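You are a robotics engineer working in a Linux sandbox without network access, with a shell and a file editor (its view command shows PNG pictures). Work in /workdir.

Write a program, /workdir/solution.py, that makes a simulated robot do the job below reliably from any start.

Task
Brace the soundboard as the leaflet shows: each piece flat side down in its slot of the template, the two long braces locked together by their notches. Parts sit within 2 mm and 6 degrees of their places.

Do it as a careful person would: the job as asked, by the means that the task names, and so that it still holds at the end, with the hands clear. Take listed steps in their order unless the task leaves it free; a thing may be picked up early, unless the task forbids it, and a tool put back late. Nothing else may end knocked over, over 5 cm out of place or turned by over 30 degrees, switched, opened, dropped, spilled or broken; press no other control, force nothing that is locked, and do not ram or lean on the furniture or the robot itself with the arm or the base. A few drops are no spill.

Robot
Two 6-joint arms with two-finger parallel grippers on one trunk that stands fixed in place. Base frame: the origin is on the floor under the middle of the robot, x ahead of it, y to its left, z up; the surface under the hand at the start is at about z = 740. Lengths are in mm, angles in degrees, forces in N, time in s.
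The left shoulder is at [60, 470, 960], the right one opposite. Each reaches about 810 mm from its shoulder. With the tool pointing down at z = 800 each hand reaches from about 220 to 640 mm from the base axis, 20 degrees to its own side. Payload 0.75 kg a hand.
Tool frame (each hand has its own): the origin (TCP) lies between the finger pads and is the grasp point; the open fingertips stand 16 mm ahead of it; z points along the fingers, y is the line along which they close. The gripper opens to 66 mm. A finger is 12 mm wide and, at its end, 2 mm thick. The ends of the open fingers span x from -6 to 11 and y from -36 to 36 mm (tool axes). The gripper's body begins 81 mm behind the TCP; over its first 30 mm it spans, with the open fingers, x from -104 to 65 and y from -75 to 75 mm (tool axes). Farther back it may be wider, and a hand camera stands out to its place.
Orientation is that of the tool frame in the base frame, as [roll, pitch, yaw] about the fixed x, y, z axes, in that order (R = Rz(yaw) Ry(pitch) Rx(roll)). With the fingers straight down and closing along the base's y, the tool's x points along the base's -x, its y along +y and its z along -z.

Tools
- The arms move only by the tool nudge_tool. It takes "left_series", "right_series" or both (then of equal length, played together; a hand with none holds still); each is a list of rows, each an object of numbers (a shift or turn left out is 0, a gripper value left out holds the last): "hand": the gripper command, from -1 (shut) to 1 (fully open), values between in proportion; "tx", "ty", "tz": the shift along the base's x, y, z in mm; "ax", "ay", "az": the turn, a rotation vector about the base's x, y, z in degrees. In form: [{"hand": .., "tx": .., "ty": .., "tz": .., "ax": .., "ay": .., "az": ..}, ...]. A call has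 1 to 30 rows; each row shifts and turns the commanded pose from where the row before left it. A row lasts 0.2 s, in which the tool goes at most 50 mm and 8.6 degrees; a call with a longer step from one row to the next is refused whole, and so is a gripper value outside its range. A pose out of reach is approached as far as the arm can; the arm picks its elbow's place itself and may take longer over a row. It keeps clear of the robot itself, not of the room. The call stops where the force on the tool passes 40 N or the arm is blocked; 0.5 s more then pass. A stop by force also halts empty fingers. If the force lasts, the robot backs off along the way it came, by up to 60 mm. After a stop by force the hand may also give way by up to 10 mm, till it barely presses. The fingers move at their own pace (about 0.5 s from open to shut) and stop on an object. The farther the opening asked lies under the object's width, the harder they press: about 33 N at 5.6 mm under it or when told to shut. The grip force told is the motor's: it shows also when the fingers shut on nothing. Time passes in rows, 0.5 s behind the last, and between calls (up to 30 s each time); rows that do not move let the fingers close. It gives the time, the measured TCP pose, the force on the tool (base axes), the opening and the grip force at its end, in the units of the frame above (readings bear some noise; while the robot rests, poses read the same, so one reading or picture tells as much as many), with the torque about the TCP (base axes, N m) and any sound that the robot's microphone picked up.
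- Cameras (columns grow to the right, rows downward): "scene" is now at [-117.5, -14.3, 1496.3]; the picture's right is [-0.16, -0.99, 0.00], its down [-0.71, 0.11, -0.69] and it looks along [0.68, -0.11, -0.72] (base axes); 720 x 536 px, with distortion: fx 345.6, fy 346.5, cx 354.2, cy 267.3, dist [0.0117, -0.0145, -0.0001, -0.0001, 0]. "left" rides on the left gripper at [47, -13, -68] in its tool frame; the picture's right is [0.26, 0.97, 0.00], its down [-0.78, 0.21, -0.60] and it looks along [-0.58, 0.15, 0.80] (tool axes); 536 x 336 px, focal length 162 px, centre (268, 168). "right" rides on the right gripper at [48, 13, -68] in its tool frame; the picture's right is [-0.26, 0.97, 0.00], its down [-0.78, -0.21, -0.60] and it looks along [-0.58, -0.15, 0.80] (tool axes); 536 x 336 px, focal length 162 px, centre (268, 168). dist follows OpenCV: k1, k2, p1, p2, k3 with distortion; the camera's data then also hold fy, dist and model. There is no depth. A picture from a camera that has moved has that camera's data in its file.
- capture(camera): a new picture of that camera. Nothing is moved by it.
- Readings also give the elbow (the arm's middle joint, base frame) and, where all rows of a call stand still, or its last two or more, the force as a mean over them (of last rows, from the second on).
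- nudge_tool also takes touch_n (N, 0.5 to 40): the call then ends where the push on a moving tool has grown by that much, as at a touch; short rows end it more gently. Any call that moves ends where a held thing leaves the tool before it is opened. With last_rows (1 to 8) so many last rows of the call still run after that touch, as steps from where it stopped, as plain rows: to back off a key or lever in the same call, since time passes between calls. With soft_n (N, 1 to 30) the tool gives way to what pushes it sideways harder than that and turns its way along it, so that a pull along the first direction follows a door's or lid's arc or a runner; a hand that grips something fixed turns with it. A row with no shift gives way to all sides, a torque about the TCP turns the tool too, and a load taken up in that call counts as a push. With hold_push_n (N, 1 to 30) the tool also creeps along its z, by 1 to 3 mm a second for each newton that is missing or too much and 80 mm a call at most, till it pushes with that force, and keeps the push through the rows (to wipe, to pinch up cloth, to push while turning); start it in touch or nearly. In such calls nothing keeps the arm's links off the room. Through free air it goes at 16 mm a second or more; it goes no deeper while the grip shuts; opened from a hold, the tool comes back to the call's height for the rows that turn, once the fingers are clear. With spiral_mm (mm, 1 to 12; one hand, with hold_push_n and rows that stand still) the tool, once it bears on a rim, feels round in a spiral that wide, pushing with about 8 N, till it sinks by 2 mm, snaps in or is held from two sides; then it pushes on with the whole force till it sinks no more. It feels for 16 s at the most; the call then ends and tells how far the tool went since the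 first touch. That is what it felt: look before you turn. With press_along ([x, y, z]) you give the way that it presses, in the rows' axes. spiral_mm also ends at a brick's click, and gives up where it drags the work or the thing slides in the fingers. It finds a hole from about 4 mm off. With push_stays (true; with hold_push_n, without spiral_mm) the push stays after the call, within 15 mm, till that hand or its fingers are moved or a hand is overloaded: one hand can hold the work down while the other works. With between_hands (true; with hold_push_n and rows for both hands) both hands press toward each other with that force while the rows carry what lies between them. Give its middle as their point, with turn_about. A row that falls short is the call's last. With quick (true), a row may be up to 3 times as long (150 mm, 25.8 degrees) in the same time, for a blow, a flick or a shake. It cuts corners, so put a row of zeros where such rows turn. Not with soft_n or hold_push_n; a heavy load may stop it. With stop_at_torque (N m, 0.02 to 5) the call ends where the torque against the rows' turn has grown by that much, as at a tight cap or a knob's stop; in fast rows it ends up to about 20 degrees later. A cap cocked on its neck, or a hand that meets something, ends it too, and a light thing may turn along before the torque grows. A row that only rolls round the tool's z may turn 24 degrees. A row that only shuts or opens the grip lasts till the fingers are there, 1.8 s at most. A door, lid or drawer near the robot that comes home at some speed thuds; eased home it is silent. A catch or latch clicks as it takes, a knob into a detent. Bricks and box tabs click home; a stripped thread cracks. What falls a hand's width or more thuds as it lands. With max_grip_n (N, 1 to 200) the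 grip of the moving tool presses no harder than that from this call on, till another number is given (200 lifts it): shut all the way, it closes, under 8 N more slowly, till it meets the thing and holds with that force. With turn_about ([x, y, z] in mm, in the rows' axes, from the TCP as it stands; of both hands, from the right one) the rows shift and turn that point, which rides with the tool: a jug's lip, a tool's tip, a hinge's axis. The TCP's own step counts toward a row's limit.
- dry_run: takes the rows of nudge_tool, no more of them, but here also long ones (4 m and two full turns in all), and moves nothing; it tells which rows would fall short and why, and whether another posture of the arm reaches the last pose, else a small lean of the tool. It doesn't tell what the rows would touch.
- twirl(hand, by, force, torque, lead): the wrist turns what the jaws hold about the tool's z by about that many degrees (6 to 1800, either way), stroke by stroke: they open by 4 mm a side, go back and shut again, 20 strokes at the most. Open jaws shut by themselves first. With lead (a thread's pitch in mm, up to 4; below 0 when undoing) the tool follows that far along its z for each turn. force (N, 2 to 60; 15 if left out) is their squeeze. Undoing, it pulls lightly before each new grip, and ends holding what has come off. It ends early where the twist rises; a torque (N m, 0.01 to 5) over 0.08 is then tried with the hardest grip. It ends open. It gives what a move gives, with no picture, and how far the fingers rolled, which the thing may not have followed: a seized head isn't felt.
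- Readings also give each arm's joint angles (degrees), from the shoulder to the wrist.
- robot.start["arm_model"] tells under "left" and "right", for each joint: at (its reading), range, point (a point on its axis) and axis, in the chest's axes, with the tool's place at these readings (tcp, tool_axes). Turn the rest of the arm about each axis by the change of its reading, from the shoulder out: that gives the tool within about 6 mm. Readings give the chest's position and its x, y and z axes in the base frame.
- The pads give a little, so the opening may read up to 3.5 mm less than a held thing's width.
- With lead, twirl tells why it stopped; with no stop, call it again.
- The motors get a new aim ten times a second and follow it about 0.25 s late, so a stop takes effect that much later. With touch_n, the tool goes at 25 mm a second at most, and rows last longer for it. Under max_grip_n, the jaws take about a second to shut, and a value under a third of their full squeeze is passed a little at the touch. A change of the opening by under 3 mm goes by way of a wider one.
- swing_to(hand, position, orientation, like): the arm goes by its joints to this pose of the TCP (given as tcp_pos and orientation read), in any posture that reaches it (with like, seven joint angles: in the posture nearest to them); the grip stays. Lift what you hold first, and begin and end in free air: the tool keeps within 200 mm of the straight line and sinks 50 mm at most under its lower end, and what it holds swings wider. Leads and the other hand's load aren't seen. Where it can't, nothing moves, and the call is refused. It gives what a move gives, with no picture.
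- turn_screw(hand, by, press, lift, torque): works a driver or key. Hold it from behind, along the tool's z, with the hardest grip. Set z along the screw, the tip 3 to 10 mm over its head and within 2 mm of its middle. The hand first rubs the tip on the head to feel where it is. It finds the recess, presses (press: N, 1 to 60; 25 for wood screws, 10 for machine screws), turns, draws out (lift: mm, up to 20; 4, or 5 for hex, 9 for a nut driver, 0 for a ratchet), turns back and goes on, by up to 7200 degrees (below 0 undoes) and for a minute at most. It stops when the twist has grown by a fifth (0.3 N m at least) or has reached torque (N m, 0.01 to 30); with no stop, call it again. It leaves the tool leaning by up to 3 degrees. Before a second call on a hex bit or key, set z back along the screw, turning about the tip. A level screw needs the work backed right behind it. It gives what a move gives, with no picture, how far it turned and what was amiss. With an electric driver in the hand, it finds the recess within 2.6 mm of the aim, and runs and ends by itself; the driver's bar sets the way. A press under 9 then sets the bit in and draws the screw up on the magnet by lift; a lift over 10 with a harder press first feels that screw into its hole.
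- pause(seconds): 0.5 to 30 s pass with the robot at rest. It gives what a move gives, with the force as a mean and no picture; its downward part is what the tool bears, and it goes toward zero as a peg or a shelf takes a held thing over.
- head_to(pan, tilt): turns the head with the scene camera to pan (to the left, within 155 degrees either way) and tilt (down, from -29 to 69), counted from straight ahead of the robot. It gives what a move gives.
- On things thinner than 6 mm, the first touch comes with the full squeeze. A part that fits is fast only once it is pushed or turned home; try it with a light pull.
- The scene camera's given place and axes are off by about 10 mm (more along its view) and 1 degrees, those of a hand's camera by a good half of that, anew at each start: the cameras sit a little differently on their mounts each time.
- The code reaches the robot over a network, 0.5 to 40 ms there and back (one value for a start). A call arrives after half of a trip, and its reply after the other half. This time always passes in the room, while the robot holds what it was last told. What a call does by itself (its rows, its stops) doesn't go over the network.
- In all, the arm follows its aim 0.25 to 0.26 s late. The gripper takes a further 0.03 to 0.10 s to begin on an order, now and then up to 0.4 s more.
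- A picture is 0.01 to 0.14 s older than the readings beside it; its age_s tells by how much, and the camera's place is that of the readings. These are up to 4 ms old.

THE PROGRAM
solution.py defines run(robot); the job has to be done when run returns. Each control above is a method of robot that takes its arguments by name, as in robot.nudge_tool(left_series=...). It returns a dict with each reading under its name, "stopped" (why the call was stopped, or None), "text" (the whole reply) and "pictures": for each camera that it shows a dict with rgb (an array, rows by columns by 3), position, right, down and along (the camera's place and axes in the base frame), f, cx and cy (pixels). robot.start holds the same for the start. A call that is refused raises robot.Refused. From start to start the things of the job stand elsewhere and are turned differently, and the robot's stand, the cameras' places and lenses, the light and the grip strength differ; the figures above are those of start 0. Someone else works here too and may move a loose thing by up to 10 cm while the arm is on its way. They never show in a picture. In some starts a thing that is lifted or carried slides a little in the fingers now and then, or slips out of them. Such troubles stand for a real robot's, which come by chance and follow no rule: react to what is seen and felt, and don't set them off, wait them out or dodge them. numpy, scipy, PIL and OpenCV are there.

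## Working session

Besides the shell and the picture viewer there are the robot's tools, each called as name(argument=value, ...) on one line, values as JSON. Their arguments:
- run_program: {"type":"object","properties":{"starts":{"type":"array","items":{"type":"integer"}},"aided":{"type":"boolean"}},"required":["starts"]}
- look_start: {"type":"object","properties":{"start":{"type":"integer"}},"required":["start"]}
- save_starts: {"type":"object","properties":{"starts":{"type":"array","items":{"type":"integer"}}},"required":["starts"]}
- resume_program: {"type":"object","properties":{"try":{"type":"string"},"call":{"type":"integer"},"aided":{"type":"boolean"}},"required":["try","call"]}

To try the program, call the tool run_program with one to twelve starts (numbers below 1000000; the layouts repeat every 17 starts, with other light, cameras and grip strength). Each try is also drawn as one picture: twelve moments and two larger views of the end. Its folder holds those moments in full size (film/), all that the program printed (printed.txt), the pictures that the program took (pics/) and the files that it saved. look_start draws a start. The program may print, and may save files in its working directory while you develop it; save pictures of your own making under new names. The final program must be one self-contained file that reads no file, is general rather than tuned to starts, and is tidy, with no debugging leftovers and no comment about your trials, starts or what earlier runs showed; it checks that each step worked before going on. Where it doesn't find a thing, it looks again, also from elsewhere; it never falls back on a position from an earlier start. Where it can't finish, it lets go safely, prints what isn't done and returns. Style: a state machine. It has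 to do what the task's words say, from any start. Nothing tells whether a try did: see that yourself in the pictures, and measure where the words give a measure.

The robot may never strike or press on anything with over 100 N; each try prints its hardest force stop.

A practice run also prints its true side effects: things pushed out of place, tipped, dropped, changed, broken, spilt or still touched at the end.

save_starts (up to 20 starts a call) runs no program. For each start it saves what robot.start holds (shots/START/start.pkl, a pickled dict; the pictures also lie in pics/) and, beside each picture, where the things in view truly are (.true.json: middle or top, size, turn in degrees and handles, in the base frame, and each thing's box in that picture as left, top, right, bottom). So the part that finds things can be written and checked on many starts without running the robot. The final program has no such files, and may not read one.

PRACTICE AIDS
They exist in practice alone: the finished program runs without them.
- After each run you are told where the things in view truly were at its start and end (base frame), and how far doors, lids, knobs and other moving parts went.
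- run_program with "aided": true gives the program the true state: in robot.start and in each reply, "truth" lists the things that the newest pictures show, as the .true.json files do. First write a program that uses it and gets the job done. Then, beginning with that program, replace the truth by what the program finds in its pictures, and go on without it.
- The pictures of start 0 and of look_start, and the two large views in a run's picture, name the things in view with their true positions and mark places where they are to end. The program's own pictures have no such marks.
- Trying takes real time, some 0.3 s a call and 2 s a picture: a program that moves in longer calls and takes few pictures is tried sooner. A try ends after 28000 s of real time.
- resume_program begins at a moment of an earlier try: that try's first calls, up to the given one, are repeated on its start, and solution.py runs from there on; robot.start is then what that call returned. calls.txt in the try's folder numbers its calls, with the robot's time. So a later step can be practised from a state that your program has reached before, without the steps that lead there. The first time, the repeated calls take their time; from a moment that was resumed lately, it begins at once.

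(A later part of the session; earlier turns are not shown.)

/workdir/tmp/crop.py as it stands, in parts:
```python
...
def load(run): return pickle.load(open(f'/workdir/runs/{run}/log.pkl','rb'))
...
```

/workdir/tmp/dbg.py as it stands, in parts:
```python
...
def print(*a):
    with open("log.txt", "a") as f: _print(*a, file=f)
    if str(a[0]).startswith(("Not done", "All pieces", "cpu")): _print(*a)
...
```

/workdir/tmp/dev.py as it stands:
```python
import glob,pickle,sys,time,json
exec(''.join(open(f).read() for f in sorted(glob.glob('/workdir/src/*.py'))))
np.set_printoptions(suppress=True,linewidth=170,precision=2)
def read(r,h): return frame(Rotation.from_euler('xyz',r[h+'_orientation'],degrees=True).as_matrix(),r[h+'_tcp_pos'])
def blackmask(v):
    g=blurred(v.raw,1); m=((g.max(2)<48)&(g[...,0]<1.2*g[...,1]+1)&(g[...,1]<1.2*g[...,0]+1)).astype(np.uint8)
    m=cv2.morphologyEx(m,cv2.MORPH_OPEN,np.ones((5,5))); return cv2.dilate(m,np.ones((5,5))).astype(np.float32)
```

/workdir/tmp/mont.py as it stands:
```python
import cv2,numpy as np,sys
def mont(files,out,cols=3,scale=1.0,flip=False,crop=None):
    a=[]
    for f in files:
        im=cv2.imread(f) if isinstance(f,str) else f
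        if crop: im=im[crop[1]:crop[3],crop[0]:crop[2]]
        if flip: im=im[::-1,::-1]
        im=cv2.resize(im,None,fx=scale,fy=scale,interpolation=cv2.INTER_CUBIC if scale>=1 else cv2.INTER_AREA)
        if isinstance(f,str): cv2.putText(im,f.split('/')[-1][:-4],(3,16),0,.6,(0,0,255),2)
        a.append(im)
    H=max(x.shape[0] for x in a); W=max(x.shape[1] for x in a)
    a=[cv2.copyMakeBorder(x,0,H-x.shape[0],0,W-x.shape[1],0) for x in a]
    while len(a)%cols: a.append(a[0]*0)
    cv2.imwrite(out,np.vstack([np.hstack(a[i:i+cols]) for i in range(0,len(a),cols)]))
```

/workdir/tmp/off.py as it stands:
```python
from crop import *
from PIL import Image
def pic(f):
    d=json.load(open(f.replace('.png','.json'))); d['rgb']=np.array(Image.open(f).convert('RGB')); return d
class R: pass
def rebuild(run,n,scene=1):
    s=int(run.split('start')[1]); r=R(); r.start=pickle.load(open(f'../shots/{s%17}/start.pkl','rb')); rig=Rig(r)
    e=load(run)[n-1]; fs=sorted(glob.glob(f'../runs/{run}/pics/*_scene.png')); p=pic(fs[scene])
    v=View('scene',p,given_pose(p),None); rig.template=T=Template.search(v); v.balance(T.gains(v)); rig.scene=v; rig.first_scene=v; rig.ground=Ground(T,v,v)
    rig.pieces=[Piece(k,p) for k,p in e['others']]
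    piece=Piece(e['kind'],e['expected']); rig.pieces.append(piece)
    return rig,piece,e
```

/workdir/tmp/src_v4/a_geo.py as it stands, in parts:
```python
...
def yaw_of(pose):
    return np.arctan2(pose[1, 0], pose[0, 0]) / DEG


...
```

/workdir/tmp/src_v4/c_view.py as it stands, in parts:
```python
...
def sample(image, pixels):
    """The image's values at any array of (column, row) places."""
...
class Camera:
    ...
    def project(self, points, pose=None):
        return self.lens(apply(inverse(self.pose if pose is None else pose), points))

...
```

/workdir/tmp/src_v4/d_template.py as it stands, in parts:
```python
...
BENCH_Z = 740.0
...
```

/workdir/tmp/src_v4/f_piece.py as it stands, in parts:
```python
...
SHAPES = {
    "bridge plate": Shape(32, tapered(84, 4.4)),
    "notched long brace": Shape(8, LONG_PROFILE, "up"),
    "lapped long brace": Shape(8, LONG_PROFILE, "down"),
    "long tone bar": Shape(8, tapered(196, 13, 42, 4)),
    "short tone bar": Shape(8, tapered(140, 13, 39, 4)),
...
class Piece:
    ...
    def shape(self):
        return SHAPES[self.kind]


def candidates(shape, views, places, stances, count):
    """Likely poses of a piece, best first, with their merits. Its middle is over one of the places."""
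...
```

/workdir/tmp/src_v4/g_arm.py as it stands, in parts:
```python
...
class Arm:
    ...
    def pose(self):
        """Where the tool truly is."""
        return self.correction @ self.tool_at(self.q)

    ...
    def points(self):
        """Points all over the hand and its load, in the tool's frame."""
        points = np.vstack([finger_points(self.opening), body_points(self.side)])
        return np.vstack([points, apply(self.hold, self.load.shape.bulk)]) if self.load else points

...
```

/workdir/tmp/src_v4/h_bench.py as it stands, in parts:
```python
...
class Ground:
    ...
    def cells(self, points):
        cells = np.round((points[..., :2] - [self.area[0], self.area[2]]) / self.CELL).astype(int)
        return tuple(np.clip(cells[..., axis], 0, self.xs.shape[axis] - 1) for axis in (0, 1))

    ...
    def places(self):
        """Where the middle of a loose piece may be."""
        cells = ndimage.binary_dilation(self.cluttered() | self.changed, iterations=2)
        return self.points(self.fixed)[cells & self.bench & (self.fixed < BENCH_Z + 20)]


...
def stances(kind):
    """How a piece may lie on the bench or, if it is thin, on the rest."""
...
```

```bash
cd /workdir && L=$(grep -n "call 339" runs/018_start36/log.txt | head -1 | cut -d: -f1); tail -n +$L runs/018_start36/log.txt | sed -E 's/  +/ /g; s/ sd \[[^]]*\]//' | grep -vE "^ (hover|landed|slid|flat)" | cut -c1-165
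```

```text
TAKE finger brace [ 609.7 -475.3 740.1] yaw 145 tilt 0 right along 0 heading 180 pitch 10 open 20 askew [0. 0. 0.] -> far lower finger brace lean -13.5 call 339 t 80
 fit058 finger brace [-0.1 -0.24 0.15 -0.57 0.04 0.09] hits [58, 58] [58, 58] share 1.00 strain 1 [0, 0]
 grasp [-0.34 -0.35 0.46 0.17 -0.06 -0.28] F [ 9.1 0.2 -3.6] open 20.1 call 345
 fit059 finger brace [-0.39 0.1 -0.17 -0.18 0.68 -0. ] hits [17] [17] share 1.00 strain 1 [1]
 fit060 finger brace [-0.45 0.28 -0.11 -0.17 1.34 0.11] hits [17, 10] [17, 10] share 1.00 strain 3 [1, 1]
 fit061 finger brace [ 0.73 0.35 0.07 -0.37 1.03 0.1 ] hits [17] [17] share 1.00 strain 3 [1]
 fit062 finger brace [ 0.85 0.34 0.31 -0.37 0.91 0.09] hits [17, 3] [17, 3] share 1.00 strain 3 [1, 1]
 seen [ -0.71 -0.62 1.05 -14.51 1.15 0.03] F [8.2 6.1 9.2] open 5.9 call 369
 fit063 finger brace [-0.82 -0.39 -0.24 0.21 -0.04 0.04] hits [30, 58] [30, 58] share 1.00 strain 1 [1, 1]
 CHECK finger brace side 0.8 [-0.27 -0.24 -0.24 -0.21] blur 0.70 share 1.00 2 [-0.82 -0.39 -0.24 0.21 -0.04 0.04]
 fit064 finger brace [ 0.01 -0.23 -0. 0. -0. 0.06] hits [1] [58] share 0.02 strain 0 [1]
Setback: the finger brace isn't where it should be
 fit065 finger brace [ 0.77 0.12 -0.12 -0.06 -0.02 -0.57] hits [58] [58] share 1.00 strain 0 [1]
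TAKE finger brace [ 489. -374.2 739.9] yaw 169 tilt 0 right along 0 heading 180 pitch 0 open 20 askew [0. 0. 0.] -> near lower finger brace lean 0.0 call 389 t 906.3
 fit066 finger brace [-0.08 -0.02 -0.03 -0.28 -0.02 0.12] hits [58, 58] [58, 58] share 1.00 strain 1 [1, 1]
 grasp [-0.41 -0.15 -0.12 0.06 0.04 0.16] F [-6. -2. 1.4] open 19.9 call 396
 fit067 finger brace [-0.19 0.01 0.08 -0.05 0.25 -0.03] hits [18] [19] share 0.95 strain 0 [1]
 fit068 finger brace [-0.13 -0.04 0.18 -0.04 0.09 0.04] hits [18, 11] [19, 11] share 0.97 strain 1 [1, 0]
 fit069 finger brace [ 0.61 -0.42 -1.33 0.14 1.65 -0.23] hits [19] [19] share 1.00 strain 3 [1]
 fit070 finger brace [ 0.62 -0.42 -1.35 0.14 1.6 -0.23] hits [19, 2] [19, 4] share 0.91 strain 3 [1, 0]
 seen [ 0.27 -0.28 -0.93 -0.06 1.49 -0.18] F [-4.3 -3. 10. ] open 6.1 call 418
 fit071 finger brace [ 0.67 -0.66 -0.22 -1. -0.46 -0.09] hits [29, 57] [30, 58] share 0.98 strain 1 [0, 1]
 CHECK finger brace side 0.7 [-0.46 -0.33 -0.1 0.02] blur 1.12 share 0.98 2 [ 0.67 -0.66 -0.22 -1. -0.46 -0.09]
 fit072 finger brace [ 0.63 -0.62 -0.27 -0.84 -0.09 -0.02] hits [29, 57, 58] [30, 58, 58] share 0.99 strain 1 [0, 1, 0]
 CHECK finger brace side 0.6 [-0.36 -0.29 -0.26 -0.18] blur 0.71 share 0.99 3 [ 0.63 -0.62 -0.27 -0.84 -0.09 -0.02]
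 fit073 finger brace [ 0. -0. 0. 0. 0. 0.] hits [0] [58] share 0.00 strain 0 [1]
Setback: the finger brace isn't where it should be
 fit074 finger brace [ 0.34 -0.09 -0.04 0.21 -0.02 -0.61] hits [58] [58] share 1.00 strain 0 [0]
TAKE finger brace [ 512.4 -488.5 740. ] yaw 68 tilt 0 right along 0 heading 0 pitch 10 open 20 askew [0. 0. 0.] -> far upper finger brace lean 0.0 call 440 t 1013.7 
 fit075 finger brace [ 0.24 0.02 0.17 0.31 -0.09 -0.11] hits [58, 58] [58, 58] share 1.00 strain 1 [0, 0]
 grasp [ 0.43 1.04 -0.04 -0.36 0.45 0.11] F [-0.9 0.8 1.9] open 19.9 call 446
 fit076 finger brace [-1.47 0.02 -0.06 0.12 -1.6 -0.1 ] hits [17] [19] share 0.89 strain 1 [1]
 fit077 finger brace [-1.62 -0.03 -1.23 0.24 1.31 0.04] hits [17, 15] [19, 15] share 0.94 strain 2 [1, 1]
 fit078 finger brace [ 2.16 0.5 -0.89 -0.21 -1.7 -0.29] hits [15] [17] share 0.88 strain 4 [1]
 fit079 finger brace [ 1.51 0.85 0.45 -0.36 -1.81 -0.2 ] hits [15, 14] [17, 14] share 0.94 strain 7 [1, 1]
 seen [ 1.8 0.04 -0.63 -0.15 -1.74 -0.04] F [ 1.5 0. 14.8] open 5.6 call 476
Setback: the finger brace didn't go in
 fit080 finger brace [-1.48 0. -0.26 0.12 -1.19 -0.09] hits [19] [19] share 1.00 strain 0 [1]
 fit081 finger brace [-2.29 0.22 -1.41 0.28 4.15 0.25] hits [18, 14] [19, 14] share 0.97 strain 6 [1, 1]
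 fit082 finger brace [ 3.23 0.82 -2.06 -0.5 -1.78 -0.32] hits [17] [17] share 1.00 strain 9 [1]
 fit083 finger brace [ 2.31 1.28 -0.11 -0.72 -2.53 -0.22] hits [17, 14] [17, 14] share 1.00 strain 13 [1, 1]
 seen [ 0.6 -0.81 -0.69 -0.3 -2.33 -0.62] F [-1. -1.4 11.4] open 5.8 call 508
 fit084 finger brace [-0.29 -0.07 -0.02 0.66 0.27 -0.46] hits [39, 58] [39, 58] share 1.00 strain 2 [1, 1]
 CHECK finger brace side 0.3 [-0.17 -0.09 0.04 0.12] blur 0.54 share 1.00 2 [-0.29 -0.07 -0.02 0.66 0.27 -0.46]
 fit085 finger brace [ 0.44 0.92 0.01 0.27 -0. 6.49] hits [24] [58] share 0.41 strain 3 [1]
Setback: the finger brace isn't where it should be
 fit086 finger brace [ 0.53 0.59 3. 1.39 -0.17 1.79] hits [28, 27, 20] [58, 58, 58] share 0.43 strain 6 [1, 0, 0]
 fit087 finger brace [11.18 2.57 5.37 23.06 -0.83 1.12] hits [8, 50, 17] [33, 58, 58] share 0.50 strain 35 [1, 0, 0]
 fit088 finger brace [-0.39 3.85 2.34 17.96 2.68 4.99] hits [14, 43, 18] [30, 58, 58] share 0.51 strain 23 [1, 0, 0]
 fit089 finger brace [7.56 1.51 6.38 1.44 5.84 0.87] hits [18, 24, 17] [58, 58, 58] share 0.34 strain 10 [1, 0, 0]
 fit090 finger brace [-13.78 2.42 0.91 10.83 0.26 1.46] hits [11, 10, 23] [55, 48, 58] share 0.27 strain 14 [1, 1, 1]
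 fit091 finger brace [-0.59 -0.63 -0.61 0.13 -0.12 0.59] hits [0, 1, 2] [3, 2, 41] share 0.07 strain 0 [1, 1, 0]
 fit092 finger brace [-0.01 -1.14 1.44 0.52 0.72 0.57] hits [2, 0, 0] [38, 41, 1] share 0.03 strain 0 [1, 1, 0]
 fit093 finger brace [-0.04 -4.84 -4.08 -1.19 9. 5.9 ] hits [13, 0, 5] [13, 0, 19] share 0.56 strain 9 [1, 1, 1]
 fit094 finger brace [-2.29 9.32 7.14 4.67 20.64 -8.94] hits [22, 11, 0] [24, 42, 0] share 0.50 strain 30 [1, 1, 1]
 fit095 finger brace [-0.06 0.21 -0.11 -0.16 0.02 0.08] hits [0, 0, 1] [0, 23, 10] share 0.03 strain 0 [1, 1, 1]
 fit096 finger brace [ 2.13 1.05 5.18 -6.76 4.39 2.02] hits [8, 3, 4] [39, 40, 51] share 0.12 strain 4 [1, 1, 1]
 fit097 finger brace [ 3.05 -0.68 5.21 -10.76 -1.96 0.76] hits [22, 21, 24] [58, 47, 58] share 0.41 strain 5 [1, 0, 1]
 fit098 finger brace [-0.76 -1.7 -1.5 -5.92 0.62 0.5 ] hits [17, 17, 0] [39, 39, 0] share 0.44 strain 1 [1, 0, 1]
 fit099 finger brace [0. 0. 0. 0. 0. 0.] hits [0, 0, 0] [0, 0, 0] share 0.00 strain 0 [1, 0, 1]
 fit100 finger brace [-0.55 -7.98 7.89 -0.5 4.9 4.12] hits [4, 6, 3] [24, 36, 39] share 0.13 strain 10 [1, 0, 1]
 fit101 finger brace [ -1. -6.44 -0.46 -34.05 1.13 -0.07] hits [24, 24, 16] [58, 58, 39] share 0.41 strain 21 [1, 1, 1]
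 fit102 finger brace [ -0.03 -5.7 0.01 -33. 2.45 0.66] hits [24, 23, 17] [57, 58, 39] share 0.42 strain 20 [1, 1, 1]
 fit103 finger brace [ -3.56 -5.44 -0.94 -30.53 0.82 3.45] hits [12, 21, 18] [32, 58, 39] share 0.40 strain 18 [1, 1, 1]
 fit104 finger brace [-1.17 2.29 1.62 8.91 0.04 -4.12] hits [7, 1, 0] [39, 39, 0] share 0.10 strain 2 [1, 1, 1]
 fit105 finger brace [-14.24 -0.85 -1.37 -14.65 -16.39 -13.64] hits [13, 14, 0] [27, 27, 0] share 0.50 strain 35 [1, 1, 0]
 fit106 finger brace [-0.62 -0. 0.38 -4.65 -0.29 -2.53] hits [0, 4, 1] [0, 50, 43] share 0.05 strain 1 [1, 1, 0]
 fit107 finger brace [-0.51 -0.45 -0.43 2.68 0.78 0.8 ] hits [7, 3, 0] [38, 21, 22] share 0.12 strain 0 [1, 1, 0]
 fit108 finger brace [-1.61 -0.02 -1.4 -0.1 0.67 0.04] hits [0, 1, 0] [42, 44, 39] share 0.01 strain 0 [1, 1, 0]
 fit109 finger brace [ 0.53 2.08 7.32 -30.11 1.09 2.72] hits [30, 34, 33] [37, 39, 39] share 0.84 strain 46 [1, 1, 1]
 fit110 finger brace [ 7.04 0.34 15.93 -3.37 20.38 10.17] hits [23, 0, 23] [39, 0, 39] share 0.59 strain 41 [1, 1, 1]
 fit111 finger brace [ 0.61 -0.34 3.43 0.86 -1.16 1.98] hits [1, 4, 2] [49, 24, 35] share 0.06 strain 1 [1, 1, 1]
 fit112 finger brace [ 7.39 -2.69 1.2 7.04 -2.89 -10.37] hits [7, 3, 8] [45, 18, 40] share 0.17 strain 11 [1, 1, 1]
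 fit113 finger brace [ -0.72 -1.49 1.05 -14.04 -0.02 1.41] hits [13, 24, 12] [58, 58, 42] share 0.31 strain 4 [0, 1, 1]
 fit114 finger brace [ -0.22 1.41 -10.44 -12.95 0.18 0. ] hits [13, 24, 12] [58, 58, 58] share 0.28 strain 10 [0, 1, 1]
 fit115 finger brace [ 0.06 -4.46 4.24 10.07 6.55 1.92] hits [13, 24, 0] [58, 58, 8] share 0.30 strain 6 [0, 1, 1]
 fit116 finger brace [-0.28 0.56 0.82 -1.39 -0.51 -0.31] hits [3, 3, 1] [28, 47, 13] share 0.08 strain 0 [0, 1, 1]
 fit117 finger brace [ -0.15 1.11 5.7 -15.81 0.05 0.42] hits [0, 24, 0] [0, 39, 7] share 0.52 strain 10 [1, 0, 1]
 fit118 finger brace [-3.89 2.74 7.95 -3.94 -5.68 1.38] hits [0, 14, 8] [0, 39, 21] share 0.37 strain 10 [1, 0, 1]
 fit119 finger brace [ -2.07 1.52 4.81 -13.3 -1.26 11.36] hits [0, 9, 18] [1, 39, 41] share 0.33 strain 11 [1, 0, 1]
 fit120 finger brace [ -3.27 2.43 4.52 -15.03 -2.4 12.16] hits [0, 6, 22] [9, 39, 50] share 0.29 strain 15 [1, 0, 1]
 fit121 finger brace [-0.49 -1.17 1.86 6.28 -5.12 -1.43] hits [5, 7, 0] [42, 37, 58] share 0.09 strain 2 [0, 0, 0]
 fit122 finger brace [ 2.36 4.08 -11.61 5.25 -0.29 0.57] hits [12, 12, 24] [43, 58, 58] share 0.30 strain 11 [0, 0, 0]
Setback: the finger brace isn't to be found
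 fit123 finger brace [ 0.52 0.36 2.77 0.84 -0.13 1.94] hits [26, 27, 19] [58, 58, 58] share 0.41 strain 6 [1, 0, 0]
 fit124 finger brace [-2.64 1.79 6.49 23.43 3.21 2.31] hits [16, 48, 17] [48, 58, 58] share 0.49 strain 31 [1, 0, 0]
 fit125 finger brace [ 1.31 0.73 -1.45 0.29 -2.41 -0.63] hits [16, 24, 12] [47, 58, 39] share 0.36 strain 1 [1, 0, 0]
 fit126 finger brace [-0.69 -0.85 -4.16 1.85 0.32 0.37] hits [13, 27, 13] [35, 58, 58] share 0.35 strain 4 [1, 0, 0]
 fit127 finger brace [-0. -0.92 -0.74 0.88 -0.33 0.41] hits [0, 0, 2] [7, 34, 39] share 0.03 strain 0 [0, 0, 0]
 fit128 finger brace [-5.59 2.83 1.33 13.56 -0.16 1.13] hits [11, 11, 24] [57, 54, 58] share 0.27 strain 6 [1, 1, 1]
 fit129 finger brace [-0.44 -0.77 1.13 0.35 0.52 0.48] hits [2, 0, 1] [37, 40, 11] share 0.03 strain 0 [1, 1, 1]
 fit130 finger brace [ 1.7 0. -0.95 0.15 0.76 0.16] hits [2, 3, 0] [10, 3, 41] share 0.09 strain 0 [1, 1, 1]
 fit131 finger brace [0. 0. 0. 0. 0. 0.] hits [0, 0, 0] [0, 0, 0] share 0.00 strain 0 [1, 0, 0]
 fit132 finger brace [ 0. 0. 0. -0. -0. -0.] hits [0, 0, 0] [27, 15, 0] share 0.00 strain 0 [1, 0, 0]
 fit133 finger brace [ 0.97 1.6 -1.76 -4.61 -0.84 1.15] hits [2, 5, 2] [32, 6, 8] share 0.20 strain 1 [1, 0, 0]
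 fit134 finger brace [ 1.49 0.58 -0.23 -1.99 0.21 0.86] hits [3, 4, 1] [40, 9, 4] share 0.15 strain 2 [1, 0, 0]
 fit135 finger brace [ 5.74 -2.63 6.18 -0.54 7.69 -1.36] hits [7, 10, 0] [50, 39, 0] share 0.19 strain 8 [1, 1, 1]
 fit136 finger brace [-5.86 5.32 3.65 -3.65 2.93 10.72] hits [3, 5, 3] [44, 39, 39] share 0.09 strain 10 [1, 1, 1]
 fit137 finger brace [ 1.13 -0.75 0.34 -4.55 7.52 5.21] hits [0, 21, 22] [0, 38, 38] share 0.57 strain 4 [1, 1, 1]
 fit138 finger brace [ 7.63 6.93 -3.7 -5.13 10.18 -4.6 ] hits [0, 9, 9] [48, 26, 25] share 0.18 strain 13 [1, 1, 1]
 fit139 finger brace [ -0.02 -0.72 0.55 -11.9 -2.67 3.75] hits [12, 0, 17] [58, 0, 39] share 0.30 strain 3 [1, 1, 1]
 fit140 finger brace [ -3.59 -3.85 0.69 -25.49 -1.87 2.28] hits [17, 2, 17] [57, 11, 39] share 0.34 strain 15 [1, 1, 1]
 fit141 finger brace [ 2.01 0.84 1.08 -0.69 -1.93 1.89] hits [0, 0, 6] [0, 9, 29] share 0.16 strain 1 [1, 1, 1]
 fit142 finger brace [ 6.38 -8.41 5.58 -24.54 9.16 39.19] hits [0, 3, 35] [14, 7, 39] share 0.63 strain 84 [1, 1, 1]
 fit143 finger brace [ 0.11 -0.25 -1.23 10.17 2.5 5.75] hits [0, 11, 6] [0, 44, 12] share 0.30 strain 4 [0, 0, 0]
 fit144 finger brace [ -8.98 -3.2 -0.31 -17.58 -13.94 -15.84] hits [14, 1, 0] [31, 41, 0] share 0.21 strain 30 [0, 0, 0]
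 fit145 finger brace [-0.64 -0.88 4.2 -0.06 -2.55 -0.71] hits [2, 2, 1] [13, 52, 51] share 0.04 strain 2 [0, 0, 0]
 fit146 finger brace [-2.89 0.93 3.73 -0.75 -2.51 0.53] hits [2, 2, 1] [12, 51, 50] share 0.04 strain 2 [0, 0, 0]
 fit147 finger brace [ 0.41 -0.53 -0.59 -9.47 0.51 -1.01] hits [0, 17, 0] [0, 39, 0] share 0.44 strain 1 [1, 0, 1]
 fit148 finger brace [ -0.48 -1.4 0.72 -11.86 0.16 5. ] hits [0, 17, 6] [0, 39, 17] share 0.41 strain 4 [1, 0, 1]
 fit149 finger brace [ -0.37 0.3 -0.56 -14.47 0.03 13.52] hits [0, 17, 19] [5, 39, 44] share 0.41 strain 11 [1, 0, 1]
 fit150 finger brace [ -0.73 1.06 -2.29 -15.89 -0.1 12.37] hits [4, 17, 24] [18, 39, 58] share 0.39 strain 11 [1, 0, 1]
 fit151 finger brace [ -0.48 -0.98 1.13 -11.35 -0.52 0.55] hits [12, 24, 12] [58, 58, 46] share 0.30 strain 2 [0, 1, 1]
 fit152 finger brace [ 1.73 1.71 -10.37 -12.08 -0.42 0.08] hits [13, 24, 12] [58, 58, 58] share 0.28 strain 10 [0, 1, 1]
 fit153 finger brace [ 1.02 4.18 4.66 -11.01 -7.21 0.92] hits [12, 24, 0] [58, 58, 8] share 0.29 strain 7 [0, 1, 1]
 fit154 finger brace [-1.31 0.02 0.86 -0.14 -0.66 -0.07] hits [1, 1, 1] [25, 45, 13] share 0.04 strain 0 [0, 1, 1]
 fit155 finger brace [ 2.58 4.14 -11.66 5.63 -0.17 1.45] hits [11, 11, 24] [40, 58, 58] share 0.29 strain 13 [0, 0, 0]
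 fit156 finger brace [-14.53 -1.75 -3.46 -10.74 3.36 0.94] hits [8, 9, 6] [45, 36, 58] share 0.17 strain 18 [0, 0, 0]
 fit157 finger brace [ 0.31 -1.6 -7.94 -31.06 0.36 -0.06] hits [24, 15, 13] [58, 58, 58] share 0.30 strain 20 [0, 0, 0]
Setback: the finger brace isn't to be found
 fit158 finger brace [ 1.42 2.21 5.61 22.6 0.49 1.4 ] hits [18, 48, 14] [46, 58, 58] share 0.49 strain 36 [1, 0, 0]
 fit159 finger brace [-3.24 1.34 5.92 0.72 -8.38 1.48] hits [20, 29, 14] [58, 58, 39] share 0.41 strain 8 [1, 0, 0]
 fit160 finger brace [ 3.55 1.44 2.35 -0.08 -3.6 -1.58] hits [17, 24, 11] [51, 58, 39] share 0.35 strain 3 [1, 0, 0]
 fit161 finger brace [-1.45 -0.55 -4.73 2.28 0.26 0.45] hits [10, 27, 12] [37, 58, 58] share 0.32 strain 2 [1, 0, 0]
 fit162 finger brace [0. 0. 0. 0. 0. 0.] hits [0, 0, 0] [0, 1, 0] share 0.00 strain 0 [0, 0, 0]
 fit163 finger brace [0. 0. 0. 0. 0. 0.] hits [0, 0, 0] [10, 34, 40] share 0.00 strain 0 [0, 0, 0]
 fit164 finger brace [-4.63 2.71 1.34 13.29 -0.05 1.25] hits [10, 11, 24] [56, 54, 58] share 0.27 strain 5 [1, 1, 1]
 fit165 finger brace [ 1.59 0.01 -0.61 1.51 0.54 1.55] hits [0, 3, 0] [11, 8, 41] share 0.05 strain 0 [1, 1, 1]
 fit166 finger brace [-0.84 0.54 1.86 -0.7 2.66 3.45] hits [2, 0, 2] [31, 39, 21] share 0.04 strain 1 [1, 1, 1]
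 fit167 finger brace [ 1.42 0.48 -0.09 2.24 4.27 -0.2 ] hits [0, 3, 16] [13, 36, 36] share 0.22 strain 2 [0, 1, 0]
 fit168 finger brace [-1.98 1.89 1.03 0.78 4.75 -6.47] hits [0, 6, 13] [3, 38, 38] share 0.24 strain 3 [0, 1, 0]
 fit169 finger brace [ 0.47 1.34 -10.53 10.62 -2.41 3.28] hits [24, 19, 13] [58, 58, 39] share 0.36 strain 13 [0, 1, 0]
 fit170 finger brace [0. 0. 0. 0. 0. 0.] hits [0, 0, 0] [0, 0, 0] share 0.00 strain 0 [0, 1, 0]
 fit171 finger brace [ 0.86 -3.44 -3.38 -2.42 9.82 6.12] hits [15, 0, 6] [15, 0, 20] share 0.60 strain 8 [1, 1, 1]
 fit172 finger brace [ 1.41 -2.34 11.87 3.74 19.77 -13.14] hits [22, 29, 1] [28, 49, 3] share 0.65 strain 35 [1, 1, 1]
 fit173 finger brace [ 2.26 0.05 -1.06 1.45 -0.06 -2.09] hits [0, 0, 2] [0, 16, 10] share 0.08 strain 0 [1, 1, 1]
 fit174 finger brace [-0.98 -5.63 6.26 -4.22 -5.21 -4.3 ] hits [0, 19, 0] [0, 29, 0] share 0.66 strain 7 [1, 1, 1]
 fit175 finger brace [ -1.01 -5.32 -0.24 -29.98 1.44 -0.14] hits [22, 22, 18] [58, 58, 39] share 0.40 strain 16 [1, 1, 1]
 fit176 finger brace [ -1.27 -3.41 -0.28 -22.34 -0.27 2.66] hits [11, 16, 17] [35, 58, 39] share 0.33 strain 11 [1, 1, 1]
 fit177 finger brace [ 0.79 -5.77 0.35 -33.33 3.43 0.58] hits [24, 24, 17] [56, 58, 39] share 0.42 strain 21 [1, 1, 1]
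 fit178 finger brace [-0.38 -0.17 0.12 7.39 -0.43 -3.2 ] hits [6, 1, 0] [39, 39, 0] share 0.09 strain 1 [1, 1, 1]
 fit179 finger brace [ 16.94 5.41 -2.05 29.12 -0.82 -30.36] hits [7, 11, 9] [9, 11, 9] share 0.93 strain 72 [1, 0, 0]
 fit180 finger brace [-0.45 3.02 -7.99 -7.54 -1.17 -1.26] hits [4, 2, 1] [21, 24, 14] share 0.12 strain 6 [1, 0, 0]
 fit181 finger brace [-0.06 -0.08 -0.14 -0.47 0.05 0.78] hits [0, 2, 0] [0, 34, 20] share 0.04 strain 0 [1, 0, 0]
 fit182 finger brace [0. 0. 0. 0. 0. 0.] hits [0, 0, 0] [42, 42, 40] share 0.00 strain 0 [1, 0, 0]
 fit183 finger brace [ 2.57 -2.83 1.34 -1.51 -4.54 -2.63] hits [13, 10, 0] [20, 30, 27] share 0.30 strain 6 [0, 1, 0]
 fit184 finger brace [-0.73 0.05 -1.34 -1.04 0.29 -1.48] hits [2, 1, 2] [42, 42, 39] share 0.04 strain 0 [0, 1, 0]
 fit185 finger brace [-0.66 -1.69 4.69 7.74 -3.93 0.19] hits [8, 3, 1] [31, 56, 55] share 0.08 strain 3 [0, 1, 0]
 fit186 finger brace [-3.27 1.4 3.47 -0.78 -2.26 0.61] hits [0, 1, 1] [0, 31, 49] share 0.03 strain 2 [0, 1, 0]
 fit187 finger brace [ -7.34 -4.63 -6.66 -16.01 3.36 0.63] hits [24, 24, 24] [58, 58, 54] share 0.42 strain 17 [1, 1, 0]
 fit188 finger brace [ 1.23 0.65 5.84 -31.49 -0.9 0.93] hits [39, 30, 22] [49, 39, 32] share 0.76 strain 31 [1, 1, 0]
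 fit189 finger brace [ 6.22 3.52 5.71 -24.92 1.69 5.53] hits [34, 25, 27] [58, 39, 43] share 0.61 strain 29 [1, 1, 0]
 fit190 finger brace [-0.02 -1.07 -0.28 2.97 -0.2 -0.94] hits [2, 3, 3] [44, 25, 44] share 0.07 strain 0 [1, 1, 0]
 fit191 finger brace [-3.21 -0.5 3.7 -6.36 3.36 2.36] hits [3, 8, 3] [56, 36, 37] share 0.11 strain 4 [1, 1, 0]
 fit192 finger brace [ -0.2 0.93 7.84 -11.76 -0.75 0.3 ] hits [0, 25, 0] [0, 39, 5] share 0.57 strain 14 [1, 0, 1]
 fit193 finger brace [ 0. -1.21 0.65 -12.3 1. 4.45] hits [0, 17, 10] [0, 39, 26] share 0.42 strain 4 [1, 0, 1]
 fit194 finger brace [ -1.39 0.9 1.6 -14.61 -0.16 13.61] hits [0, 17, 19] [3, 39, 44] share 0.42 strain 12 [1, 0, 1]
 fit195 finger brace [ -0.51 2.14 1.36 -15.87 0.14 11.63] hits [0, 17, 24] [13, 39, 58] share 0.37 strain 15 [1, 0, 1]
 fit196 finger brace [ 0.26 4.82 4.51 -8.44 -7.13 3.68] hits [12, 24, 0] [58, 58, 9] share 0.29 strain 7 [0, 1, 1]
 fit197 finger brace [ 2.72 1.91 -10.47 -10.96 -0.29 -0.16] hits [12, 24, 12] [58, 58, 58] share 0.28 strain 10 [0, 1, 1]
 fit198 finger brace [ 0.17 -0.62 0.39 -1.51 -0.36 -1.27] hits [3, 3, 2] [29, 48, 23] share 0.08 strain 0 [0, 1, 1]
 fit199 finger brace [ -0.98 3.47 3.44 12.51 -13.49 6.37] hits [17, 4, 0] [17, 15, 8] share 0.53 strain 14 [0, 1, 1]
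 fit200 finger brace [ 0.4 -1.25 -0.19 -4.94 0.32 -2.43] hits [7, 1, 0] [30, 39, 58] share 0.06 strain 1 [0, 0, 1]
 fit201 finger brace [-0.6 -1.74 0.03 -6.77 5.59 10.95] hits [0, 11, 24] [13, 39, 58] share 0.32 strain 7 [0, 0, 1]
 fit202 finger brace [ 4.56 3.61 -12.01 4.66 0.82 1.07] hits [11, 12, 24] [42, 58, 58] share 0.30 strain 13 [0, 0, 1]
Setback: the finger brace isn't to be found
 fit203 finger brace [-0.5 3.53 2.15 17.66 1.81 3.75] hits [16, 45, 18] [36, 58, 58] share 0.52 strain 20 [1, 0, 0]
 fit204 finger brace [-3.24 1.37 7.46 1.12 -3.05 1.37] hits [26, 29, 18] [58, 58, 58] share 0.42 strain 10 [1, 0, 0]
 fit205 finger brace [-4.48 1.12 3.93 -3.12 0.99 -0.53] hits [15, 19, 12] [41, 43, 39] share 0.37 strain 7 [1, 0, 0]
 fit206 finger brace [-1.88 -0.79 -4.32 1.4 0.1 0.22] hits [8, 28, 12] [33, 58, 58] share 0.32 strain 4 [1, 0, 0]
 fit207 finger brace [-0. -0.16 -0.13 0.15 -0.3 0.37] hits [0, 0, 2] [9, 35, 40] share 0.02 strain 0 [0, 0, 0]
 fit208 finger brace [-0.4 2.62 0.9 12.51 -0.06 -0.88] hits [13, 12, 24] [51, 49, 58] share 0.31 strain 3 [1, 1, 1]
 fit209 finger brace [-2.04 2.12 3.56 8.34 2.9 -0.82] hits [2, 2, 24] [21, 25, 58] share 0.27 strain 3 [1, 1, 1]
 fit210 finger brace [-0.06 -1.36 1.57 0.66 0.53 0.47] hits [0, 2, 0] [41, 39, 0] share 0.03 strain 0 [1, 1, 0]
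 fit211 finger brace [-2.26 2.09 -6.8 1.16 5.77 -5.79] hits [5, 15, 0] [24, 43, 0] share 0.30 strain 6 [1, 1, 1]
 fit212 finger brace [-0.12 -4.65 -3.55 -3.62 10.71 7.59] hits [15, 0, 6] [15, 0, 21] share 0.58 strain 10 [1, 1, 1]
 fit213 finger brace [ -2.42 1.83 5.45 -17.81 5.11 -2.71] hits [18, 0, 3] [51, 53, 51] share 0.14 strain 9 [1, 1, 1]
 fit214 finger brace [-0.03 -1. 1.98 2.55 1.23 0.1 ] hits [5, 1, 0] [44, 46, 45] share 0.04 strain 0 [1, 1, 1]
 fit215 finger brace [-7.18 -8.97 1.96 -4.41 11.72 7.11] hits [2, 13, 0] [6, 15, 0] share 0.71 strain 18 [1, 0, 0]
 fit216 finger brace [ 4.06 5.85 -1.45 4.01 7.76 -6.98] hits [9, 12, 2] [30, 30, 6] share 0.35 strain 11 [1, 0, 0]
 fit217 finger brace [0. 0. 0. 0. 0. 0.] hits [0, 0, 0] [0, 0, 0] share 0.00 strain 0 [1, 0, 0]
 fit218 finger brace [0. 0. 0. 0. 0. 0.] hits [0, 0, 0] [8, 12, 0] share 0.00 strain 0 [1, 0, 0]
 fit219 finger brace [ 1.06 -5.75 0.23 -33.13 2.7 -0.5 ] hits [24, 24, 16] [58, 58, 39] share 0.41 strain 20 [1, 1, 1]
 fit220 finger brace [ 3.35 -5.51 0.61 -33.57 3.77 -0.51] hits [24, 24, 17] [58, 58, 39] share 0.42 strain 21 [1, 1, 1]
 fit221 finger brace [ -2.32 -4.45 0.39 -29.87 -0.09 2.36] hits [9, 16, 18] [26, 52, 39] share 0.37 strain 16 [1, 1, 1]
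 fit222 finger brace [-0.89 -0.17 0.21 9.95 -0.77 -3.38] hits [7, 1, 0] [39, 39, 0] share 0.10 strain 2 [1, 1, 1]
 fit223 finger brace [ 0.22 0.77 -1.64 13.76 1.85 6.48] hits [0, 12, 8] [0, 45, 20] share 0.31 strain 5 [0, 0, 0]
 fit224 finger brace [ 0.28 -1.13 0.77 -6.41 -5.32 -7.21] hits [7, 3, 0] [39, 42, 30] share 0.09 strain 4 [0, 0, 0]
 fit225 finger brace [ 3.35 -3.85 0.06 -3.45 -7.57 -6.29] hits [14, 3, 0] [41, 41, 15] share 0.18 strain 8 [0, 0, 0]
 fit226 finger brace [-0.71 -2.69 0.83 2.96 0.13 -1.22] hits [0, 1, 3] [17, 49, 43] share 0.04 strain 1 [0, 0, 0]
 fit227 finger brace [ -3.33 2.21 4.54 -22.85 1.58 0.41] hits [30, 26, 14] [41, 39, 29] share 0.64 strain 27 [1, 1, 1]
 fit228 finger brace [ -2.33 -4.03 2.61 -39.96 -3.41 3.9 ] hits [27, 24, 32] [58, 58, 58] share 0.48 strain 31 [1, 1, 1]
 fit229 finger brace [-2.44 -3.1 -1.28 -8.89 8.37 1.14] hits [17, 3, 4] [37, 9, 17] share 0.38 strain 6 [1, 1, 1]
 fit230 finger brace [-0.77 -1.91 -1.07 2.61 0.69 2.4 ] hits [7, 7, 3] [42, 18, 20] share 0.21 strain 1 [1, 1, 1]
 fit231 finger brace [ 0.13 -4.05 4.16 10.84 6.74 1.5 ] hits [12, 24, 0] [58, 58, 6] share 0.30 strain 6 [0, 1, 1]
 fit232 finger brace [ 2.06 1.76 -10.14 -12.11 -1. 0.02] hits [13, 24, 13] [58, 58, 58] share 0.29 strain 9 [0, 1, 1]
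 fit233 finger brace [-0.41 -0.21 1.43 -1.94 -0.9 -0.74] hits [3, 3, 0] [27, 47, 12] share 0.07 strain 0 [0, 1, 1]
 fit234 finger brace [ 0.28 -2.7 -1.56 1.01 5.8 1.28] hits [3, 2, 2] [20, 42, 3] share 0.11 strain 2 [0, 1, 1]
 fit235 finger brace [ -0.4 -0.65 5.11 -15.33 1.27 5.6 ] hits [0, 20, 6] [0, 39, 18] share 0.46 strain 14 [1, 0, 1]
 fit236 finger brace [ -1.52 1.16 2.33 -13.96 0.43 12.93] hits [0, 17, 15] [0, 39, 36] share 0.43 strain 12 [1, 0, 1]
 fit237 finger brace [ 0.11 0.81 -0.5 -15.93 -0.19 -10.36] hits [0, 17, 11] [0, 39, 27] share 0.42 strain 9 [1, 0, 1]
 fit238 finger brace [ 0.2 1.71 -0.52 -17.28 -0.18 12.28] hits [0, 17, 24] [24, 39, 58] share 0.34 strain 11 [1, 0, 1]
 fit239 finger brace [-1.17 -3.68 1.74 1.71 -4.41 0.92] hits [4, 6, 0] [46, 34, 58] share 0.07 strain 2 [0, 0, 1]
 fit240 finger brace [-1.4 1.68 1.8 3.65 1.22 0.24] hits [0, 3, 24] [50, 26, 58] share 0.20 strain 1 [0, 0, 1]
 fit241 finger brace [ 1.25 1.78 1.48 4.56 -0.73 0.37] hits [3, 10, 24] [58, 41, 58] share 0.24 strain 2 [0, 0, 1]
Setback: the finger brace isn't to be found
Not done: near upper finger brace, flat neck brace, thick cross bar
cpu 314 wall 3722
```

```bash
cd /workdir/tmp && python - <<'E'
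import cv2, numpy as np
def row(run, ns, w=1320):
    ims=[cv2.imread(f'../runs/{run}/fit{n:03d}.jpg') for n in ns]
    im=np.hstack(ims); return cv2.resize(im,(w,int(im.shape[0]*w/im.shape[1])))
cv2.imwrite('v.png',np.vstack([row('018_start36',[64,73,85]),row('018_start36',[86]),row('018_start49',[94]),row('018_start49',[100]),row('018_start49',[102])]))
E
```

```text
(no output)
```

View /workdir/tmp/v.png

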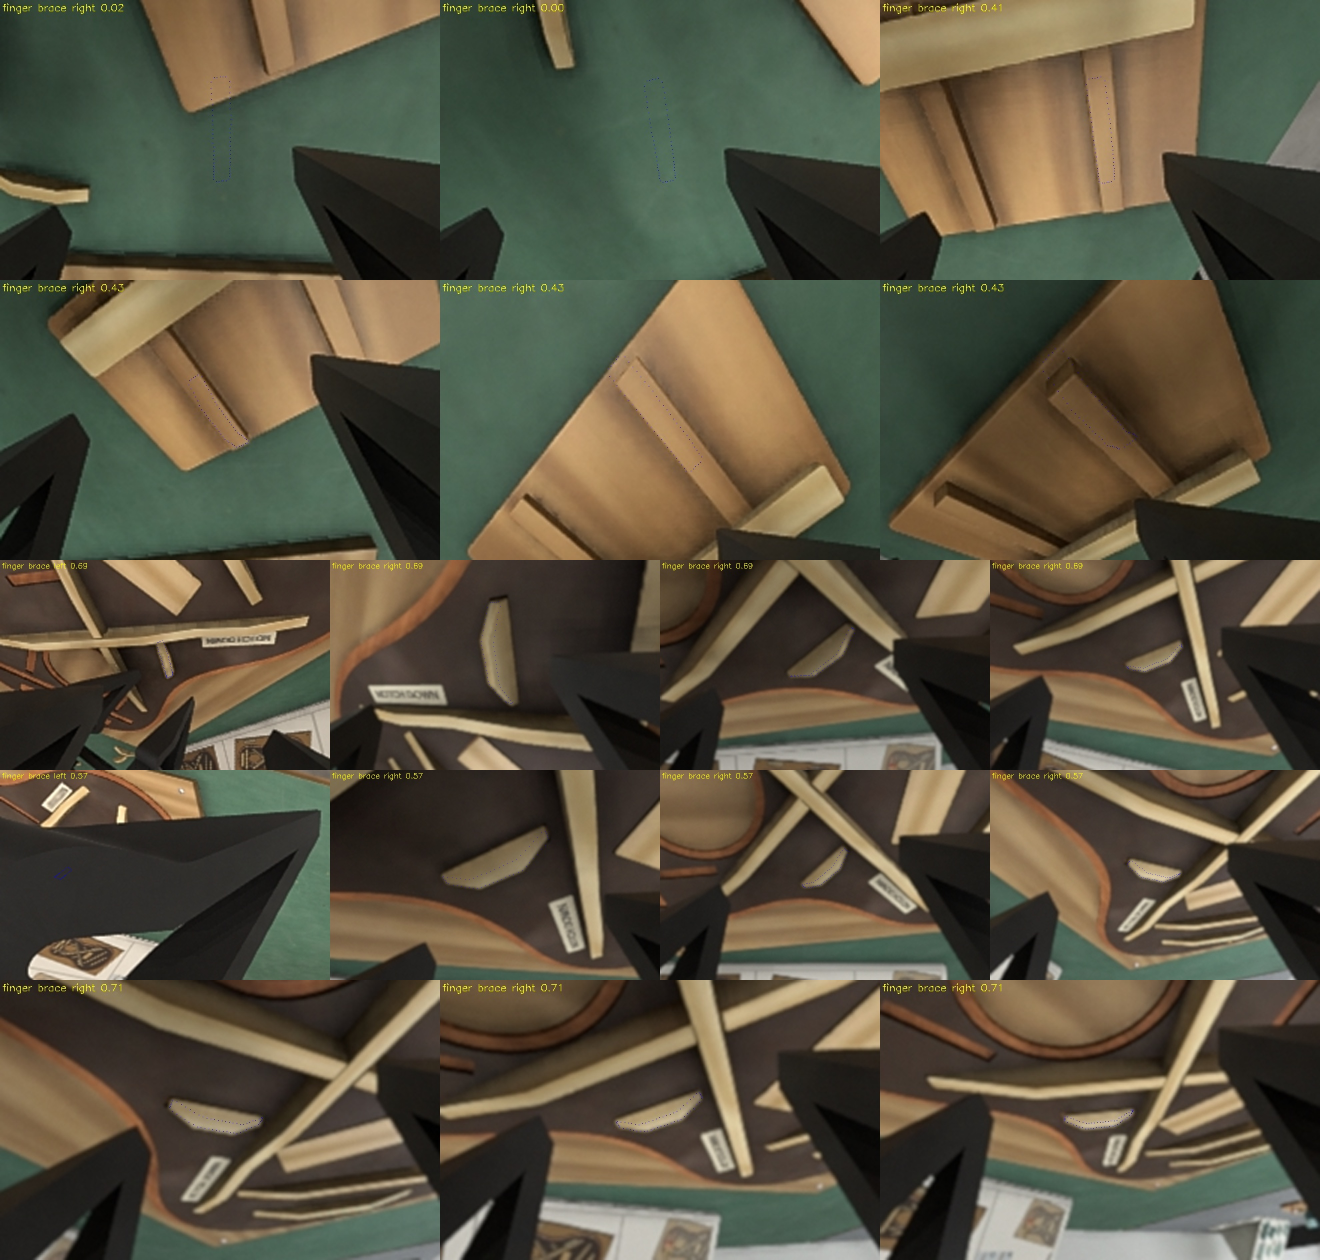

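```bash
cd /workdir/tmp && cat crop.py | head -30 && python - <<'E'
import cv2, numpy as np, glob, json
f=sorted(glob.glob('../runs/018_start36/pics/*_scene.png'))[-1]
im=cv2.imread(f); print(f)
cv2.imwrite('v.png',cv2.resize(im[110:350,330:600],None,fx=4,fy=4,interpolation=cv2.INTER_CUBIC))
for s in range(17):
    tr=json.load(open(f'../shots/{s}/pics/000_scene.true.json'))['things']
    print(s,[(round(t['centre'][0]),round(t['centre'][1]),round(t['yaw'])) for t in tr if t['name']=='finger brace'],[(t['name'],np.round(t['centre']).tolist(),round(t['yaw'])) for t in tr if 'leaf' in t['name']])
E
```

```text
from dev import *
from mont import mont
def mkview(d):
    v=View(d['name'],dict(rgb=d['raw'],f=d['f'],cx=d['c'][0],cy=d['c'][1]),d['pose'],d['spread']); v.hidden=d['hidden'].astype(np.float32); v.located=d['located']; return v
def load(run): return pickle.load(open(f'/workdir/runs/{run}/log.pkl','rb'))
def show(e,fit=None,k=5,w=75,h=50,dots=True):
    V=[mkview(d) for d in e['views']]; sh=SHAPES[e['kind']]
    fit=fit or Fit(sh,V,e['expected'],e['expected'],e['spread']); out=[]
    for v in fit.views:
        px=v.project(apply(fit.pose,sh.points)); c=np.clip(np.median(px,0),[w,h],v.size-[w,h]).astype(int); o=c-[w,h]
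        im=cv2.resize(np.uint8(v.raw[o[1]:o[1]+2*h,o[0]:o[0]+2*w,::-1]),None,fx=k,fy=k,interpolation=cv2.INTER_CUBIC)
        if dots:
          for p in (px-o)*k: cv2.circle(im,(int(p[0]),int(p[1])),1,(255,0,0),-1)
        out.append(im[::-1,::-1].copy())
    return out
if __name__=='__main__':
    L=load(sys.argv[1]); mont(sum([show(L[int(i)-1]) for i in sys.argv[2:]],[]),'v.png',cols=2)
../runs/018_start36/pics/887_scene.png
0 [(667, -399, 130), (588, -372, -75), (525, -488, -170), (630, -508, 44)] []
1 [(529, -512, -72), (592, -438, 4), (749, -422, -34), (611, -544, 158)] []
2 [(509, -369, -10), (519, -423, -106), (771, -408, -67), (629, -470, 146)] []
3 [(709, -324, 76), (651, -389, 147), (653, -480, -135), (604, -556, 166)] []
4 [(692, -364, -109), (610, -357, 12), (575, -411, 140), (657, -503, 92)] []
5 [(703, -408, 131), (574, -389, 18), (614, -463, -41), (608, -508, -159)] []
6 [(689, -294, 125), (569, -278, -14), (624, -366, 164), (628, -489, 74)] []
7 [(542, -357, -25), (574, -433, 17), (480, -518, 175), (376, -599, -158)] []
8 [(687, -253, 26), (611, -297, 2), (759, -315, 32), (566, -482, 136)] []
9 [(629, -320, -132), (576, -367, 41), (514, -444, -11), (653, -403, -37)] []
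10 [(654, -378, -149), (546, -447, -35), (541, -386, -47), (615, -538, 49)] []
11 [(686, -389, -2), (628, -426, 169), (735, -463, 45), (653, -581, 12)] []
12 [(722, -285, 121), (664, -326, 78), (742, -443, -156), (541, -459, 30)] []
13 [(723, -303, 14), (670, -398, -87), (522, -473, -171), (605, -487, 12)] []
14 [(699, -312, 45), (617, -340, -8), (677, -377, -163), (584, -381, 31)] []
15 [(685, -379, -107), (622, -425, -73), (607, -502, 13)] []
16 [(558, -375, 171), (582, -483, -23), (625, -417, 14), (628, -488, -107)] []
```

View /workdir/tmp/v.png

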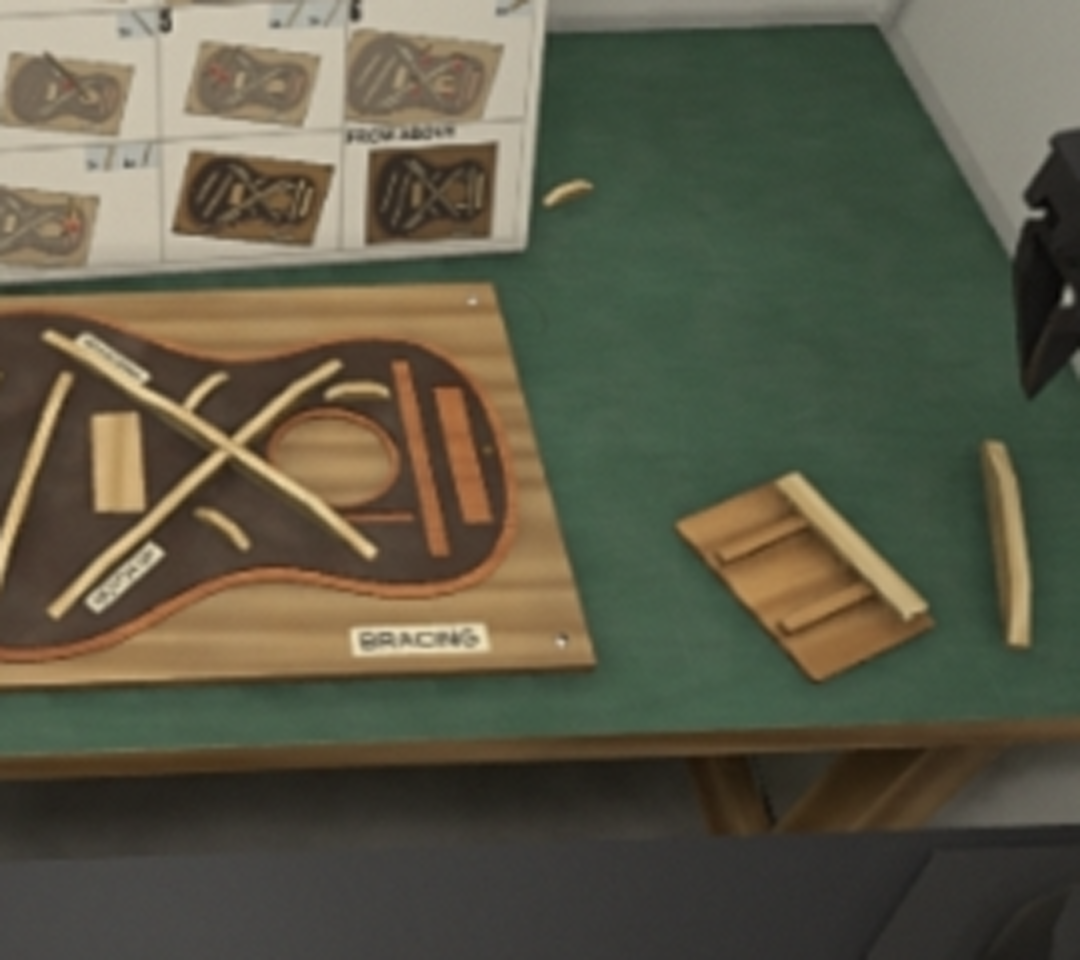

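```bash
cd /workdir/tmp && cat > t32.py <<'E'
from off import *
run=sys.argv[1]
L=load(run); n=int(sys.argv[2])
fs=sorted(glob.glob(f'../runs/{run}/pics/*_scene.png'))
rig,piece,e=rebuild(run,n,len(fs)-1)
G=rig.ground
print(rig.template.pose[:3,3], e['T'][:3,3])
im=np.zeros(G.xs.shape+(3,),np.uint8)
px=rig.scene.project(G.points(BENCH_Z+3)); im[:]=sample(rig.scene.raw,px)[...,::-1]
a=im.copy(); a[G.upright]=(255,0,0); a[(G.fixed>760)&~G.upright]//=2
pl=G.places(); c=G.cells(pl); a[c[0],c[1],2]=255
out=np.vstack([x[::-1,::-1][30:330,250:750] for x in (im,a)])
cv2.imwrite('v.png',cv2.resize(out,None,fx=2,fy=2,interpolation=cv2.INTER_NEAREST))
for p,m in candidates(SHAPES['finger brace'],[rig.scene],pl,stances('finger brace'),8): print(p[:3,3].round(),round(yaw_of(p)),round(m,2))
E
python t32.py 018_start36 85; sed -n 1,141p ../src/c_view.py | grep -n "def \|class "
```

```text
[ 479.99 -119.17  755.  ] [ 482.55 -120.4   755.  ]
[ 342. -608.  740.] 163 0.69
[ 462. -644.  740.] 166 0.64
[ 413. -631.  740.] 163 0.61
[ 400. -627.  740.] 163 0.61
[ 448. -640.  740.] 168 0.58
[ 390. -625.  740.] 161 0.57
[ 438. -502.  740.] 18 0.53
[ 367. -532.  740.] 25 0.53
5:def given_pose(picture):
10:def sample(image, pixels):
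19:def blurred(image, sigma):
23:def lattice(area, cell):
27:def ramp(values, low, high):
31:class Camera:
34:    def __init__(self, picture, pose):
43:    def eye(self):
46:    def lens(self, local):
53:    def project(self, points, pose=None):
56:    def sees(self, pixels):
59:    def normals(self, points, tangents, across):
67:    def slopes(self, points, normals, pose):
75:class View(Camera):
78:    def __init__(self, name, picture, pose, spread, gains=(1, 1, 1)):
84:    def balance(self, gains):
88:    def layers(self, blur):
98:def strongest_step(rise, places, reach):
109:def jacobian(function, x, step=1e-3):
114:def robust_fit(misses, x, prior, noise, rounds=3):
124:def anneal(score, spread, blurs, seed=0, count=400):
138:def spread_of(*sigmas):
```

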